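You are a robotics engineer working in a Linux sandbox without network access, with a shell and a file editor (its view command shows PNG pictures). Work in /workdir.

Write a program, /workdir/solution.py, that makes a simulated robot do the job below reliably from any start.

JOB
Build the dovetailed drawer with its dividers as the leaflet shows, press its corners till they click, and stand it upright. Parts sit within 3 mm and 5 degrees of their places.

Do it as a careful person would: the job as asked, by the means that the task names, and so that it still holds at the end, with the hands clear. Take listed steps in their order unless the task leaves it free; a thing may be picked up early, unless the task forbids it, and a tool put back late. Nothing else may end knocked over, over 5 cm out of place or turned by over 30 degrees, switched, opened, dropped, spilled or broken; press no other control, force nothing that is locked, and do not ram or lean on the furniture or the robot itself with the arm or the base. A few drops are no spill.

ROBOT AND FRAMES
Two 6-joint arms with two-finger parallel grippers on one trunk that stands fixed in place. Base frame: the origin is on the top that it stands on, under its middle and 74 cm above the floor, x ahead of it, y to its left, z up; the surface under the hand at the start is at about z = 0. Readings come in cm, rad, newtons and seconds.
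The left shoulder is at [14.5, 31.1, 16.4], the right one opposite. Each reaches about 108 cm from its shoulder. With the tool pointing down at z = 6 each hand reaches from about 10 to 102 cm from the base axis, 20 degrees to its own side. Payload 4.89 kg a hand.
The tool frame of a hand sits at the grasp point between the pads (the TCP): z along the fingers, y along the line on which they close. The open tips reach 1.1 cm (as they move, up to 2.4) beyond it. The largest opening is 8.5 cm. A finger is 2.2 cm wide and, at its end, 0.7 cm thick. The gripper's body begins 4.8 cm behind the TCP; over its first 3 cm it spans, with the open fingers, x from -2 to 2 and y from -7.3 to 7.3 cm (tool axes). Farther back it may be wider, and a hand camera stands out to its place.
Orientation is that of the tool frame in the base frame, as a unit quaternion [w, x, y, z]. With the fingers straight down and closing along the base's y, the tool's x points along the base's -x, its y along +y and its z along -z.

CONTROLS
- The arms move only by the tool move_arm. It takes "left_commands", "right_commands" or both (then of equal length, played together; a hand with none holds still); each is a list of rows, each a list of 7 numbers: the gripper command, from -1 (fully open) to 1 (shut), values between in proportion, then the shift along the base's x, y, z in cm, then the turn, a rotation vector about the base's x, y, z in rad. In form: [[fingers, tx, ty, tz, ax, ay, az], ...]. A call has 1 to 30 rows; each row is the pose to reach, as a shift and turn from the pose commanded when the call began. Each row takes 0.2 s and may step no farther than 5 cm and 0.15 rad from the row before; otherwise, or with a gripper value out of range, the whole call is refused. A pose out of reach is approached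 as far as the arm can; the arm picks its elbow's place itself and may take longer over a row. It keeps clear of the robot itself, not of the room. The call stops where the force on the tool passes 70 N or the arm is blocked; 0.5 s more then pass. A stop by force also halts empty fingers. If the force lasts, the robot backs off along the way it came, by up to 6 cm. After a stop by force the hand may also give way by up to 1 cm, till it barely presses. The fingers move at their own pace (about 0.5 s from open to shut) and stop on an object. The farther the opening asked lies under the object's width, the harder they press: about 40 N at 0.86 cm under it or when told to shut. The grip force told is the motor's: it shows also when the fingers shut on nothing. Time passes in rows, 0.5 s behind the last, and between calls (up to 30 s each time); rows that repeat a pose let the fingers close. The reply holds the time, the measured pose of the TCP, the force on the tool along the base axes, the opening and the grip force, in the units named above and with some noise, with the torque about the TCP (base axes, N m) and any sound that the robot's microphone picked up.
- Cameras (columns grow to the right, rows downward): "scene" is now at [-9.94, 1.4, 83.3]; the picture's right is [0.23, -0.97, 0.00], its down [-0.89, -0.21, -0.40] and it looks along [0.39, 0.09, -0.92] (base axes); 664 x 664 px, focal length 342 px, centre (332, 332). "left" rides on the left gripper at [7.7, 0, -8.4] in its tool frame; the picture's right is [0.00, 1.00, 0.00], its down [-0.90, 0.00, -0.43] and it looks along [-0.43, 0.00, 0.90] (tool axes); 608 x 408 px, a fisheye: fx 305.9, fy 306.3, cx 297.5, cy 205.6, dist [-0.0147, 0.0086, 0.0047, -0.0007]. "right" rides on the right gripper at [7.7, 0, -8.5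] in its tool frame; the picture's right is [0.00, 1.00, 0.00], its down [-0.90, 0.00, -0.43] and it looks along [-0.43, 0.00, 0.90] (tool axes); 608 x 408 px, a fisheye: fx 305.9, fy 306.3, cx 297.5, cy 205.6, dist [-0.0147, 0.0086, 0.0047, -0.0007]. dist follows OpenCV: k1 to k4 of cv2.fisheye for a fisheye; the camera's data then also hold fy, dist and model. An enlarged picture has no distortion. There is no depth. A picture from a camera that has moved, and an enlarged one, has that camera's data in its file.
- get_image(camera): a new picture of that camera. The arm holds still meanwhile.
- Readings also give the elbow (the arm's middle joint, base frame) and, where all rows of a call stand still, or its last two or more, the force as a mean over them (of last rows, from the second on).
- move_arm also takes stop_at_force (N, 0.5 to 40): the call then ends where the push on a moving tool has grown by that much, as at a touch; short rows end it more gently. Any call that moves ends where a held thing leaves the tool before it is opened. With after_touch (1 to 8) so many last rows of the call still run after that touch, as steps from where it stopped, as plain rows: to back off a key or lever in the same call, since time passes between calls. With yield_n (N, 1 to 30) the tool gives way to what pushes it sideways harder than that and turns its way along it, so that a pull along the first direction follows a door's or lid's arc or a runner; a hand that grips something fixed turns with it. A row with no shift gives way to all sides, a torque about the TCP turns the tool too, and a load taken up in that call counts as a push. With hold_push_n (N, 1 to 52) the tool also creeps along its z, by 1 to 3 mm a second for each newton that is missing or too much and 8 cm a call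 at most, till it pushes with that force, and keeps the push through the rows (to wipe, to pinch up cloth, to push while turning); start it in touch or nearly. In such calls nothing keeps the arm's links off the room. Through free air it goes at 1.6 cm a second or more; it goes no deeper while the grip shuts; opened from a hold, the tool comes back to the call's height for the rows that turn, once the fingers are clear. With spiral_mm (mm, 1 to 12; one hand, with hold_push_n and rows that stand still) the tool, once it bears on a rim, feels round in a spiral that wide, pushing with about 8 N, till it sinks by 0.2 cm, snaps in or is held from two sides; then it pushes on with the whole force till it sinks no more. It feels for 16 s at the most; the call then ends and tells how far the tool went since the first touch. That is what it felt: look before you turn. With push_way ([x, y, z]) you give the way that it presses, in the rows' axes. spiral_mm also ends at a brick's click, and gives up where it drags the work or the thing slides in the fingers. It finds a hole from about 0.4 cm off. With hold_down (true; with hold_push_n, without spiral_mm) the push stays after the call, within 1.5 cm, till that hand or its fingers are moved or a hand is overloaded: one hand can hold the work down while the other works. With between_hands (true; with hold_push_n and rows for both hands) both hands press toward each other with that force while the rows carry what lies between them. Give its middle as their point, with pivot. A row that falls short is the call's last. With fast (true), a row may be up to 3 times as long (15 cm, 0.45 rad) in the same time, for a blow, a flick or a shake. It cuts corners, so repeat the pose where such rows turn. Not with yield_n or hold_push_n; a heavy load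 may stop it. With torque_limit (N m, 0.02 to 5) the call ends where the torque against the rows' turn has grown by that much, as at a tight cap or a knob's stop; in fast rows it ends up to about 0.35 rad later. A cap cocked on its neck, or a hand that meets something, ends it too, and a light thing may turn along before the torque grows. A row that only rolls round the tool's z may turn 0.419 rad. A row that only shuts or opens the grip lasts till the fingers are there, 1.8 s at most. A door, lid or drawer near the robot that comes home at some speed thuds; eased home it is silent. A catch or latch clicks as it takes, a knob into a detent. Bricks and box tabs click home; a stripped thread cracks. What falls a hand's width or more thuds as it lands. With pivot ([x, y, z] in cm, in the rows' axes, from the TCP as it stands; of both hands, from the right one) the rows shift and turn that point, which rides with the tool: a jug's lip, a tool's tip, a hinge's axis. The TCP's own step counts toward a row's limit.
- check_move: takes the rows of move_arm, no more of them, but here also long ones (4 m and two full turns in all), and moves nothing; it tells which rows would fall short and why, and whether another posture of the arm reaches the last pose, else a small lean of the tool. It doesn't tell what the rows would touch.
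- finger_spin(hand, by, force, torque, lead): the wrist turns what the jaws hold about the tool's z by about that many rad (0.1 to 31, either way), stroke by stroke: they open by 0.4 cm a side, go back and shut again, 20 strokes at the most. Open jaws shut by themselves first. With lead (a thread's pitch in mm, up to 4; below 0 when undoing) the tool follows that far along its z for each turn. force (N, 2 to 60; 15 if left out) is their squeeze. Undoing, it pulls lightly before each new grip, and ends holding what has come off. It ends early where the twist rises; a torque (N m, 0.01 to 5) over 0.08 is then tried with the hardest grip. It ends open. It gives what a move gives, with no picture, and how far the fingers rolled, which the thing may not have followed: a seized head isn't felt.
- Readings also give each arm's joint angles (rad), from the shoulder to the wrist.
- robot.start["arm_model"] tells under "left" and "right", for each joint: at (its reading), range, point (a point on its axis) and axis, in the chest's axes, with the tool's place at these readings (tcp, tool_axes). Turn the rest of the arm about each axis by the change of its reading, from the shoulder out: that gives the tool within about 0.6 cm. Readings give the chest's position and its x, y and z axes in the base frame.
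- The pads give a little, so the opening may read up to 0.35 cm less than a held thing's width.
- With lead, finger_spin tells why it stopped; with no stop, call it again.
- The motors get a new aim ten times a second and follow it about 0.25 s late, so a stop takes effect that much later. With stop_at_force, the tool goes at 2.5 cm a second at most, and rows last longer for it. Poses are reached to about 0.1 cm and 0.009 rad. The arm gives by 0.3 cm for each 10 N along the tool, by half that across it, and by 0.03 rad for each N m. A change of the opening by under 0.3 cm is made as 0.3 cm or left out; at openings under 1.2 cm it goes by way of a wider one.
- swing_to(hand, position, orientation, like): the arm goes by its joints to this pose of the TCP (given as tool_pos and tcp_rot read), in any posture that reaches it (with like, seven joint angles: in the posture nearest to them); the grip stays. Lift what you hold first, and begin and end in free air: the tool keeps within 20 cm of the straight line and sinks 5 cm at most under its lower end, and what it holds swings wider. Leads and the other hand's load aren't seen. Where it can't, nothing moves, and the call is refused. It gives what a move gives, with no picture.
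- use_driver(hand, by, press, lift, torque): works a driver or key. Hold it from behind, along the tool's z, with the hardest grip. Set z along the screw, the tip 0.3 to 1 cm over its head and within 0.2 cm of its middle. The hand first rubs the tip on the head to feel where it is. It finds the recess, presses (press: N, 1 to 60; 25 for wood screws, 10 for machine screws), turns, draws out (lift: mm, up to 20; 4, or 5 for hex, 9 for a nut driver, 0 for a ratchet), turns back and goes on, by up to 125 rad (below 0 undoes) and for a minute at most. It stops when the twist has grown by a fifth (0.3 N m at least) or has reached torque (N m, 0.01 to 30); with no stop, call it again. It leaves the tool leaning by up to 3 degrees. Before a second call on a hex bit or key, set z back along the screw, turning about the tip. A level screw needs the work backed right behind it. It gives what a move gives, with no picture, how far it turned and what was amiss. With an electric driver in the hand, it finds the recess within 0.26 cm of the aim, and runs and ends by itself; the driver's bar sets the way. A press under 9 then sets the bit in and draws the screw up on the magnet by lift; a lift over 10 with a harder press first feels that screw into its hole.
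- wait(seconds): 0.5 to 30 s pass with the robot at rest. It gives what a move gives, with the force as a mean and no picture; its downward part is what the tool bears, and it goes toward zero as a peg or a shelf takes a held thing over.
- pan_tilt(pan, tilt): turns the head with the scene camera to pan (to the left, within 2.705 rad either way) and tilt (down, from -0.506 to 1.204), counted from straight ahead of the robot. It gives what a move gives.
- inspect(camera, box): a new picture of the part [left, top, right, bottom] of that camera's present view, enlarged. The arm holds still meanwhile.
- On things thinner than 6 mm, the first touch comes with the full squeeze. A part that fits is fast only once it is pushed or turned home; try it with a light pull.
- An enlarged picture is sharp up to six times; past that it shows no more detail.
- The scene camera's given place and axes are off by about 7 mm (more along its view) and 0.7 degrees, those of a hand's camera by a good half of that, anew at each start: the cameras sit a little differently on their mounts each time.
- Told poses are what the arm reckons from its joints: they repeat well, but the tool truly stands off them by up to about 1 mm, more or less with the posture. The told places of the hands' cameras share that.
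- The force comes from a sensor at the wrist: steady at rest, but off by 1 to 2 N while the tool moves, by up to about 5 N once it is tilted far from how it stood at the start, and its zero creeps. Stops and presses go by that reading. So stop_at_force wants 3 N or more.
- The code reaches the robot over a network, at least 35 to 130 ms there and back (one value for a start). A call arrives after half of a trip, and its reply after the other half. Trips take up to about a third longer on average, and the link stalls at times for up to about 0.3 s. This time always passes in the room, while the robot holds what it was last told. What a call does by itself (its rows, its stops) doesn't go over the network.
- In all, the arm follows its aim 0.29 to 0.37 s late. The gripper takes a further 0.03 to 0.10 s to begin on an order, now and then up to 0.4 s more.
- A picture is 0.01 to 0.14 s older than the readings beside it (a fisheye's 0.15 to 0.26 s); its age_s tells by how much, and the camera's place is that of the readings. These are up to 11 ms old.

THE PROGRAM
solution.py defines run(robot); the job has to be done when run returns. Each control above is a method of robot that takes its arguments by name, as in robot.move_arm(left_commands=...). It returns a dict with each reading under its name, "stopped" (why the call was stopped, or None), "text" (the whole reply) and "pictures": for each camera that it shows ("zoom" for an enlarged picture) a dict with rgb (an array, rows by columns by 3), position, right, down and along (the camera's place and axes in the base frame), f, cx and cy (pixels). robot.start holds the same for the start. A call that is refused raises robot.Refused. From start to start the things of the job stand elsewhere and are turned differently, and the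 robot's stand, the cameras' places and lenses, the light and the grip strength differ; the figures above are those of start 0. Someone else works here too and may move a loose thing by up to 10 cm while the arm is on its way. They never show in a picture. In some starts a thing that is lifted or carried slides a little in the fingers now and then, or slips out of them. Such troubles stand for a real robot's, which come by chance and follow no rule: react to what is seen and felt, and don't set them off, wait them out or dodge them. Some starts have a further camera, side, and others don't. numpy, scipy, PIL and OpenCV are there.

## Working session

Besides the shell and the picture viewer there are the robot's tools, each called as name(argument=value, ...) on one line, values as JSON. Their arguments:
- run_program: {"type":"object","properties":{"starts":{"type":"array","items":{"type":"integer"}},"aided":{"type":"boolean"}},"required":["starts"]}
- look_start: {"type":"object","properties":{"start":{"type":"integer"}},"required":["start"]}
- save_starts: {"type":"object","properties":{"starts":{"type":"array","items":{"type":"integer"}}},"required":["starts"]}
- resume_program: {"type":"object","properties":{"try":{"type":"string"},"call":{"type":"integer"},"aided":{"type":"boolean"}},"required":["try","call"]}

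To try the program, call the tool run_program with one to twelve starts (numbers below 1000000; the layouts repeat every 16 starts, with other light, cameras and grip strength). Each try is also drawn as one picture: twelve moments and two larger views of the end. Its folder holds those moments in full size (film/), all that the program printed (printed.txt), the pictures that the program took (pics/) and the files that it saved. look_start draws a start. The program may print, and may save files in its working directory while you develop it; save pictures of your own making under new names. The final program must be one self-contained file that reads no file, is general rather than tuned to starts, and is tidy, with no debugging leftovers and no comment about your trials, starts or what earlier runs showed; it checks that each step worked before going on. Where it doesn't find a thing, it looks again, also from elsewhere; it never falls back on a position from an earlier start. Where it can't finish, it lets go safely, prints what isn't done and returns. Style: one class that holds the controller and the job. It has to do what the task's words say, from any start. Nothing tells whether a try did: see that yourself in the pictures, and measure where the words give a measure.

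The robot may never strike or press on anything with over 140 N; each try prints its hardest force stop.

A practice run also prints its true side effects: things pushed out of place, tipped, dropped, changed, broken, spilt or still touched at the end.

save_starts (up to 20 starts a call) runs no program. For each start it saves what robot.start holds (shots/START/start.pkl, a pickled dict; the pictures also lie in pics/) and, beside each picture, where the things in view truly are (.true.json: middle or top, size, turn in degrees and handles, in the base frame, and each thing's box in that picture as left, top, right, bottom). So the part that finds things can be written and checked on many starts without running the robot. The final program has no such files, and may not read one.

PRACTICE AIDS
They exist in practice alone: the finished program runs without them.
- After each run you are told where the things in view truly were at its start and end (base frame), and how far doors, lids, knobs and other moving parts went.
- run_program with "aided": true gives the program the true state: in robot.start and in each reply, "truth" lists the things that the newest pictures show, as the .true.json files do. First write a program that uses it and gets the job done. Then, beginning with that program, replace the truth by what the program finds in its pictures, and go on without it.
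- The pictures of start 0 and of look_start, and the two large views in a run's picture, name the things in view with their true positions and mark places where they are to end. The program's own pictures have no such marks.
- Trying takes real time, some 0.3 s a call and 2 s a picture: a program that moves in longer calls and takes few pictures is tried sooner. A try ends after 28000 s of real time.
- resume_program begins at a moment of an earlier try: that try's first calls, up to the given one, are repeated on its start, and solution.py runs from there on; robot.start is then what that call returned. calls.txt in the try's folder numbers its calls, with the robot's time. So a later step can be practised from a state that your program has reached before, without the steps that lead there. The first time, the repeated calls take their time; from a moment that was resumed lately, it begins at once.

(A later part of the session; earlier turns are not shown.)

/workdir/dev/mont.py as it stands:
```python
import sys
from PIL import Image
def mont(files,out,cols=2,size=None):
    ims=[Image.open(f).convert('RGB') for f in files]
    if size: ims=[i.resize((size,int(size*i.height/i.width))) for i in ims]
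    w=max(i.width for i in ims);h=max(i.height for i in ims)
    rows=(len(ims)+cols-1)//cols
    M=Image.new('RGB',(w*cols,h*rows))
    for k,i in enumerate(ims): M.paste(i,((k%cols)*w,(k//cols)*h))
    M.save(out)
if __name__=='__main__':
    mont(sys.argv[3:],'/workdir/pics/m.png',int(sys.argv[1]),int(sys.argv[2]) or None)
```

```bash
cd /workdir && grep -v "text\|vantage" runs/041_start23/log.txt | cut -c1-220 | tail -18 | head -11; echo; grep -v "text\|vantage" runs/041_start24/log.txt | cut -c1-220 | tail -16 | head -9; echo;  grep -h "locate.*views [15]" runs/041*/log.txt | awk '{print $5, $(NF-2)}' | sort | awk '{a[$1]=a[$1]" "$2} END{for(k in a) print k, a[k]}'
```

```text
[74 t176 c47]    reply None | stopped in row 12 (left hand): the force on the tool changed by as much as was asked; the commanded pose now l
[74 t181 c47] sunk [-0.02 -0.07  0.17 -0.02 -0.03  0.17] force [ 2.  -0.2  2. ]
[78 t186 c47]    reply snap | None
[78 t187 c47] pressed (50, 1) force [ 2.5   1.02 16.49] clicks 1 z 10.92 [ 0.07 -0.06  0.03  0.01 -0.03  0.03]
[81 t192 c47] STEP fit_in front rss 276
[86 t209 c48] spot left front [25.94 19.22  0.68] x-12.3 y89.1 up[-1. -0.  0.] share 0.91 seen 93
[88 t211 c48] spot left front [25.95 19.22  0.68] x-3.0 y89.1 up[-1. -0.  0.] share 0.62 seen 181
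[91 t219 c48] fetched front by left width 5.59 along [-0.71  0.01 -0.71] place [20.63  9.11 11.76] along [ 0.71 -0.   -0.71]
[92 t219 c49]    reply None | stopped in row 4 (left hand): the held thing left the tool; the commanded pose is now the measured one
[92 t220 c49] TROUBLE the front slipped out of the fingers < read < play < travel < fit_in < persist < build < run
[95 t226 c50] locate front views 1 [25.14 18.86  0.72] x178.9 y-89.0 up[-1. -0.  0.] merit 0.77 ok True

[52 t150 c42]    reply None | stopped in row 14 (right hand): the force on the tool changed by as much as was asked; the commanded pose now 
[56 t158 c42] spot right left side [28.98 -1.97  0.71] x-20.1 y69.9 up[0. 0. 1.] share 0.99 seen 247
[56 t158 c42] STEP fit_in back rss 266
[61 t171 c43] spot left back [23.11 19.97  0.48] x-165.5 y87.1 up[-1. -0. -0.] share 0.89 seen 204
[63 t174 c43] spot left back [23.11 19.94  0.45] x-159.3 y87.1 up[-1. -0. -0.] share 0.89 seen 197
[66 t182 c43] fetched back by left width 5.59 along [-0.71  0.04 -0.7 ] place [36.69 -4.8  10.28] along [ 0.66 -0.24 -0.71]
[67 t182 c43]    reply None | stopped in row 25 (left hand): the held thing left the tool; the commanded pose is now the measured one
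[67 t188 c43] TROUBLE the back slipped out of the fingers < read < play < travel < fit_in < persist < build < run
[72 t205 c45] locate back views 1 [43.35 -9.26  0.53] x-147.3 y99.1 up[-1. -0. -0.] merit 0.96 ok True

first  0.71
left  0.85 0.97 0.98 0.99 0.99 0.99 0.99 0.99 0.99 0.99 0.99 0.99 0.99 0.99 0.99
front  0.54 0.58 0.62 0.66 0.72 0.77 0.83 0.83 0.83 0.84 0.84 0.87 0.90
right  0.85 0.92 0.93 0.97 0.99 0.99 0.99 0.99 0.99 0.99 0.99
back  0.93 0.94 0.94 0.95 0.95 0.96 0.96 0.97 0.97 0.97 0.98 0.98
leaflet  0.68 0.90 0.90 0.90 0.90 0.90 0.95 0.98 0.98 0.99
holder  0.43 0.48 0.48 0.48 0.49 0.49 0.53 0.55 0.55 0.59 0.67
drawer  0.69 0.70 0.72 0.74 0.74 0.75 0.77 0.77 0.78 0.80 0.81 0.81
bottom  0.45 0.58 0.59 0.71
rack  0.50 0.65 0.67 0.69 0.70 0.70 0.72 0.72 0.77 0.77 0.79
```

```bash
cd /workdir && grep -h -B3 -A3 "slipped" runs/041_start19/log.txt | cut -c1-200; cd runs; python3 ../dev/mont.py 3 520 041_start21/d0171* 041_start21/d0173* 041_start21/d0183* 041_start23/d0095* 041_start24/d0072*
```

```text
[108 t258 c53] STEP fit_in bottom rss 270
[114 t276 c54] spot right bottom [ 44.09 -34.51   9.85] x-86.1 y3.9 up[-0. -0.  1.] share 0.70 seen 148
[116 t278 c54] spot right bottom [ 44.14 -34.19   9.85] x-87.1 y2.9 up[-0.01 -0.02  1.  ] share 0.87 seen 164
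[119 t286 c54] TROUBLE the bottom slipped out of the fingers < read < play < move < fetch < fit_in < persist
[122 t293 c54] vantage right True [ 44.06 -34.13  36.12] along [ 0.    0.15 -0.99]
[123 t293 c58] locate bottom views 1 [ 43.9  -32.7    9.85] x-86.0 y4.0 up[-0.01 -0.02  1.  ] merit 0.58 ok True
[127 t307 c59] spot right bottom [ 44.37 -34.11   9.85] x-87.1 y2.9 up[-0.01 -0.03  1.  ] share 0.56 seen 171
--
[241 t561 c82] spot right first long divider [ 24.95 -25.38   2.9 ] x28.7 y118.7 up[ 0.01 -0.01  1.  ] share 0.72 seen 204
[243 t564 c82] spot right first long divider [ 24.98 -25.33   2.9 ] x28.7 y118.7 up[ 0.   -0.01  1.  ] share 0.63 seen 168
[246 t568 c82]    reply None | stopped in row 7 (right hand): the held thing left the tool; the commanded pose is now the measured one
[246 t570 c82] TROUBLE the first long divider slipped out of the fingers < read < play < move < fetch < fit_in < persist
[249 t578 c83] vantage right True [ 21.49 -23.86  35.91] along [ 0.2   0.06 -0.98]
[250 t578 c87] locate first long divider views 1 [ 25.08 -25.15   2.9 ] x28.7 y118.7 up[ 0.   -0.01  1.  ] merit 0.71 ok True
[253 t590 c88] spot right first long divider [ 24.96 -25.31   2.89] x28.6 y118.6 up[ 0.   -0.01  1.  ] share 0.74 seen 204
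```

View /workdir/pics/m.png

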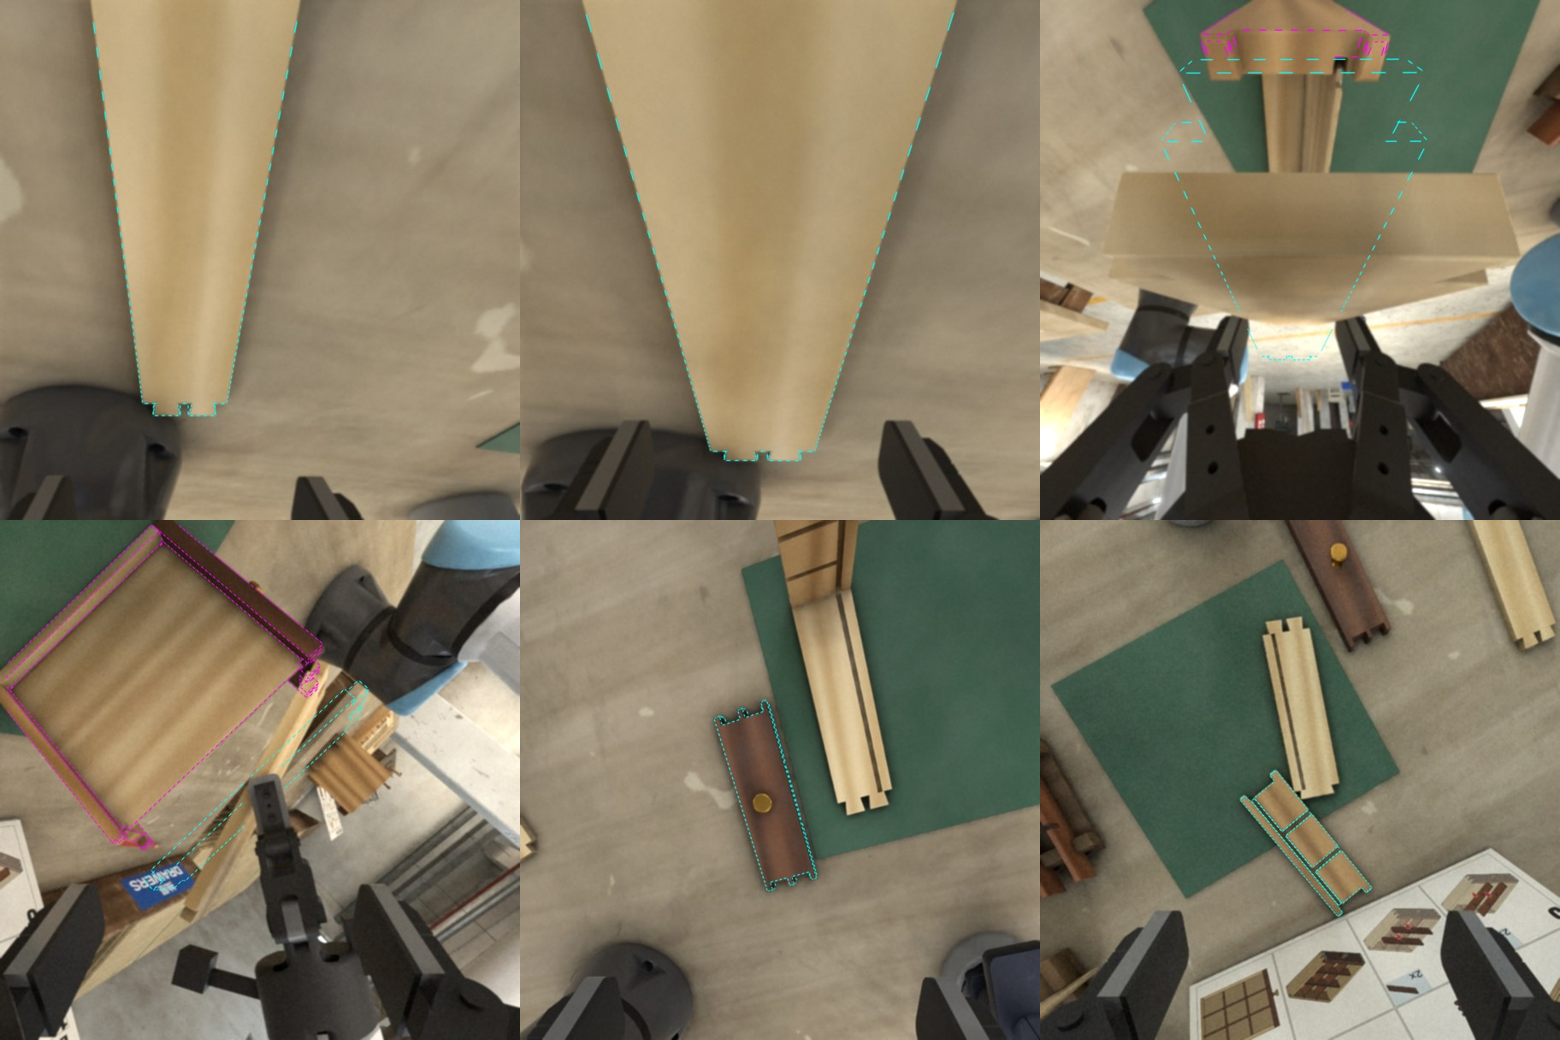

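```bash
cd /workdir && grep -h -B2 -A9 "TROUBLE" runs/041_start20/log.txt | grep -v vantage | cut -c1-170 | head -14; grep -h -B7 -A8 "does not sit" runs/041_start25/log.txt | grep -v vantage| cut -c1-200; grep -h -B4 -A3 "out of reach" runs/041_start19/log.txt | cut -c1-150; grep -h "spot.*bottom" runs/041*/log.txt | awk '{print $(NF-2)}' | tr '\n' ' '; cd runs; python3 ../dev/mont.py 3 520 041_start20/d0125* 041_start20/d0132* $(ls 041_start20/d01[34]*spot_bottom* | sed -n 2p) 041_start25/d0321*  $(ls 041_start25/d03[01]*look_second* | tail -3 | head -1)
```

```text
[117 t288 c53] STEP fit_in bottom rss 266
[123 t309 c54] spot right bottom [ 45.78 -28.27   9.85] x-101.8 y-11.8 up[0. 0. 1.] share 0.57 seen 149
[125 t312 c54] TROUBLE the bottom is not where it was < spot < fetch < fit_in < persist < build
[125 t312 c54] spot right bottom [ 45.78 -28.27   9.85] x-101.8 y-11.8 up[0. 0. 1.] share 0.26 seen 165
[129 t319 c59] locate bottom views 1 [ 45.51 -28.73   9.85] x-100.7 y-10.7 up[0. 0. 1.] merit 0.71 ok True
[132 t327 c59] TROUBLE the bottom is not where it was < spot < fetch < fit_in < persist < build
[132 t327 c59] spot right bottom [ 45.51 -28.73   9.85] x-100.7 y-10.7 up[0. 0. 1.] share 0.36 seen 153
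[135 t331 c64] locate bottom views 1 [ 45.7  -28.23   9.85] x78.2 y168.2 up[0. 0. 1.] merit 0.45 ok False
[137 t337 c69] locate bottom views 1 [ 45.37 -28.3    9.85] x-104.1 y-14.1 up[0. 0. 1.] merit 0.59 ok True
[142 t359 c70] spot left bottom [ 45.84 -27.86   9.85] x-100.8 y-10.8 up[0. 0. 1.] share 0.58 seen 152
[144 t362 c70] spot left bottom [ 45.76 -28.32   9.85] x-100.8 y-10.8 up[0. 0. 1.] share 0.60 seen 148
[147 t370 c70] fetched bottom by left width 0.41 along [ 0.   -0.01 -1.  ] place [30.41 18.32 17.86] along [-0.  0. -1.]
[309 t733 c103] look second long divider close False share 0.60/0.65 seen 328/1231 misfit [0.05 0.15 7.24 0.09 0.04 7.3 ] grip [-0.11 -0.01  4.83] drawer [36.13  6.56  3.07] 20.72
[314 t740 c106] look second long divider close True share 0.71/0.66 seen 209/449 misfit [ 0.02 -0.11  4.54 -0.03  0.03  4.62] grip [-0.11 -0.04  4.86] drawer [36.14  6.58  3.05] 20.77
[316 t746 c106]    reply None | stopped in row 25 (right hand): the force on the tool changed by as much as was asked; the commanded pose now 
[316 t752 c106] sunk [ 0.02 -0.02 -0.03  0.03 -0.05 -0.05] force [-0.3  0.8  0.5]
[318 t756 c106] pressed (8,) force [-2.27 -1.41  9.8 ] clicks 3 z 6.48 [ 0.04  0.   -0.04  0.05 -0.03 -0.06]
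[321 t757 c109] look second long divider close False share 0.52/0.68 seen 230/1057 misfit [ 0.07  0.04 -0.34  0.13 -0.11 -0.07] grip [-0.17 -0.05  5.05] drawer [36.15  6.6   3.05] 20.79
[321 t757 c109] TROUBLE the second long divider does not sit in its place < fit_in < persist < build < run < <module> < _run_code < _run_module_as_main
[323 t768 c109] fetched second long divider by right width 0.59 along [ 0.  0. -1.] place [37.25  3.92  6.7 ] along [-0.01  0.   -1.  ]
[327 t774 c115] look second long divider close False share 0.63/0.66 seen 327/1293 misfit [-0.01 -0.04  7.86 -0.02 -0.01  7.6 ] grip [-0.11 -0.07  4.82] drawer [36.13  6.61  3.08] 20.76
[335 t788 c118] look second long divider close True share 0.72/0.67 seen 206/455 misfit [-0.02 -0.02  4.49 -0.06  0.09  4.6 ] grip [-0.11 -0.04  4.84] drawer [36.14  6.59  3.06] 20.79
[338 t797 c118]    reply None | stopped in row 7 (right hand): the force on the tool changed by as much as was asked; the commanded pose now l
[340 t802 c118]    reply None | stopped in row 23 (right hand): the force on the tool changed by as much as was asked; the commanded pose now 
[340 t808 c118] sunk [-0.04  0.07 -0.01 -0.03  0.04 -0.03] force [-0.4  0.5  0.6]
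[342 t811 c118] pressed (8,) force [-2.38 -1.21  9.86] clicks 3 z 6.49 [-0.01  0.07 -0.03  0.    0.04 -0.02]
[75 t186 c48]    reply snap | None
[75 t186 c48]    text ow a turn about the tool's z of: [3.316, -2.618] / chest position: [-0.01, -0.02, 16.39] / chest axes: [[1.0, 0.0, 0.0002], [0.0
[75 t188 c48] pressed (50, 1) force [-2.4   0.86 13.63] clicks 1 z 10.20 [ 0.06 -0.01  0.08  0.03 -0.    0.08]
[78 t192 c48] STEP fit_in front rss 270
[79 t197 c48] TROUBLE the right arm did not get through (out of reach) < play < travel < park < fetch < fit_in < persist
[84 t208 c48] spot left front [23.75 22.09  0.67] x-165.5 y83.9 up[-1. -0. -0.] share 0.94 seen 108
[86 t211 c48] spot left front [23.74 22.12  0.65] x-49.6 y84.0 up[-1. -0.  0.] share 0.94 seen 100
[89 t219 c48] fetched front by left width 5.61 along [-0.7   0.08 -0.71] place [20.55 11.05 11.78] along [ 0.7  -0.13 -0.71]
0.62 0.40 0.70 0.87 0.56 0.85 0.57 0.26 0.36 0.58 0.60 0.50 0.80 0.80 0.82 0.64 0.47 0.92 0.74 
```

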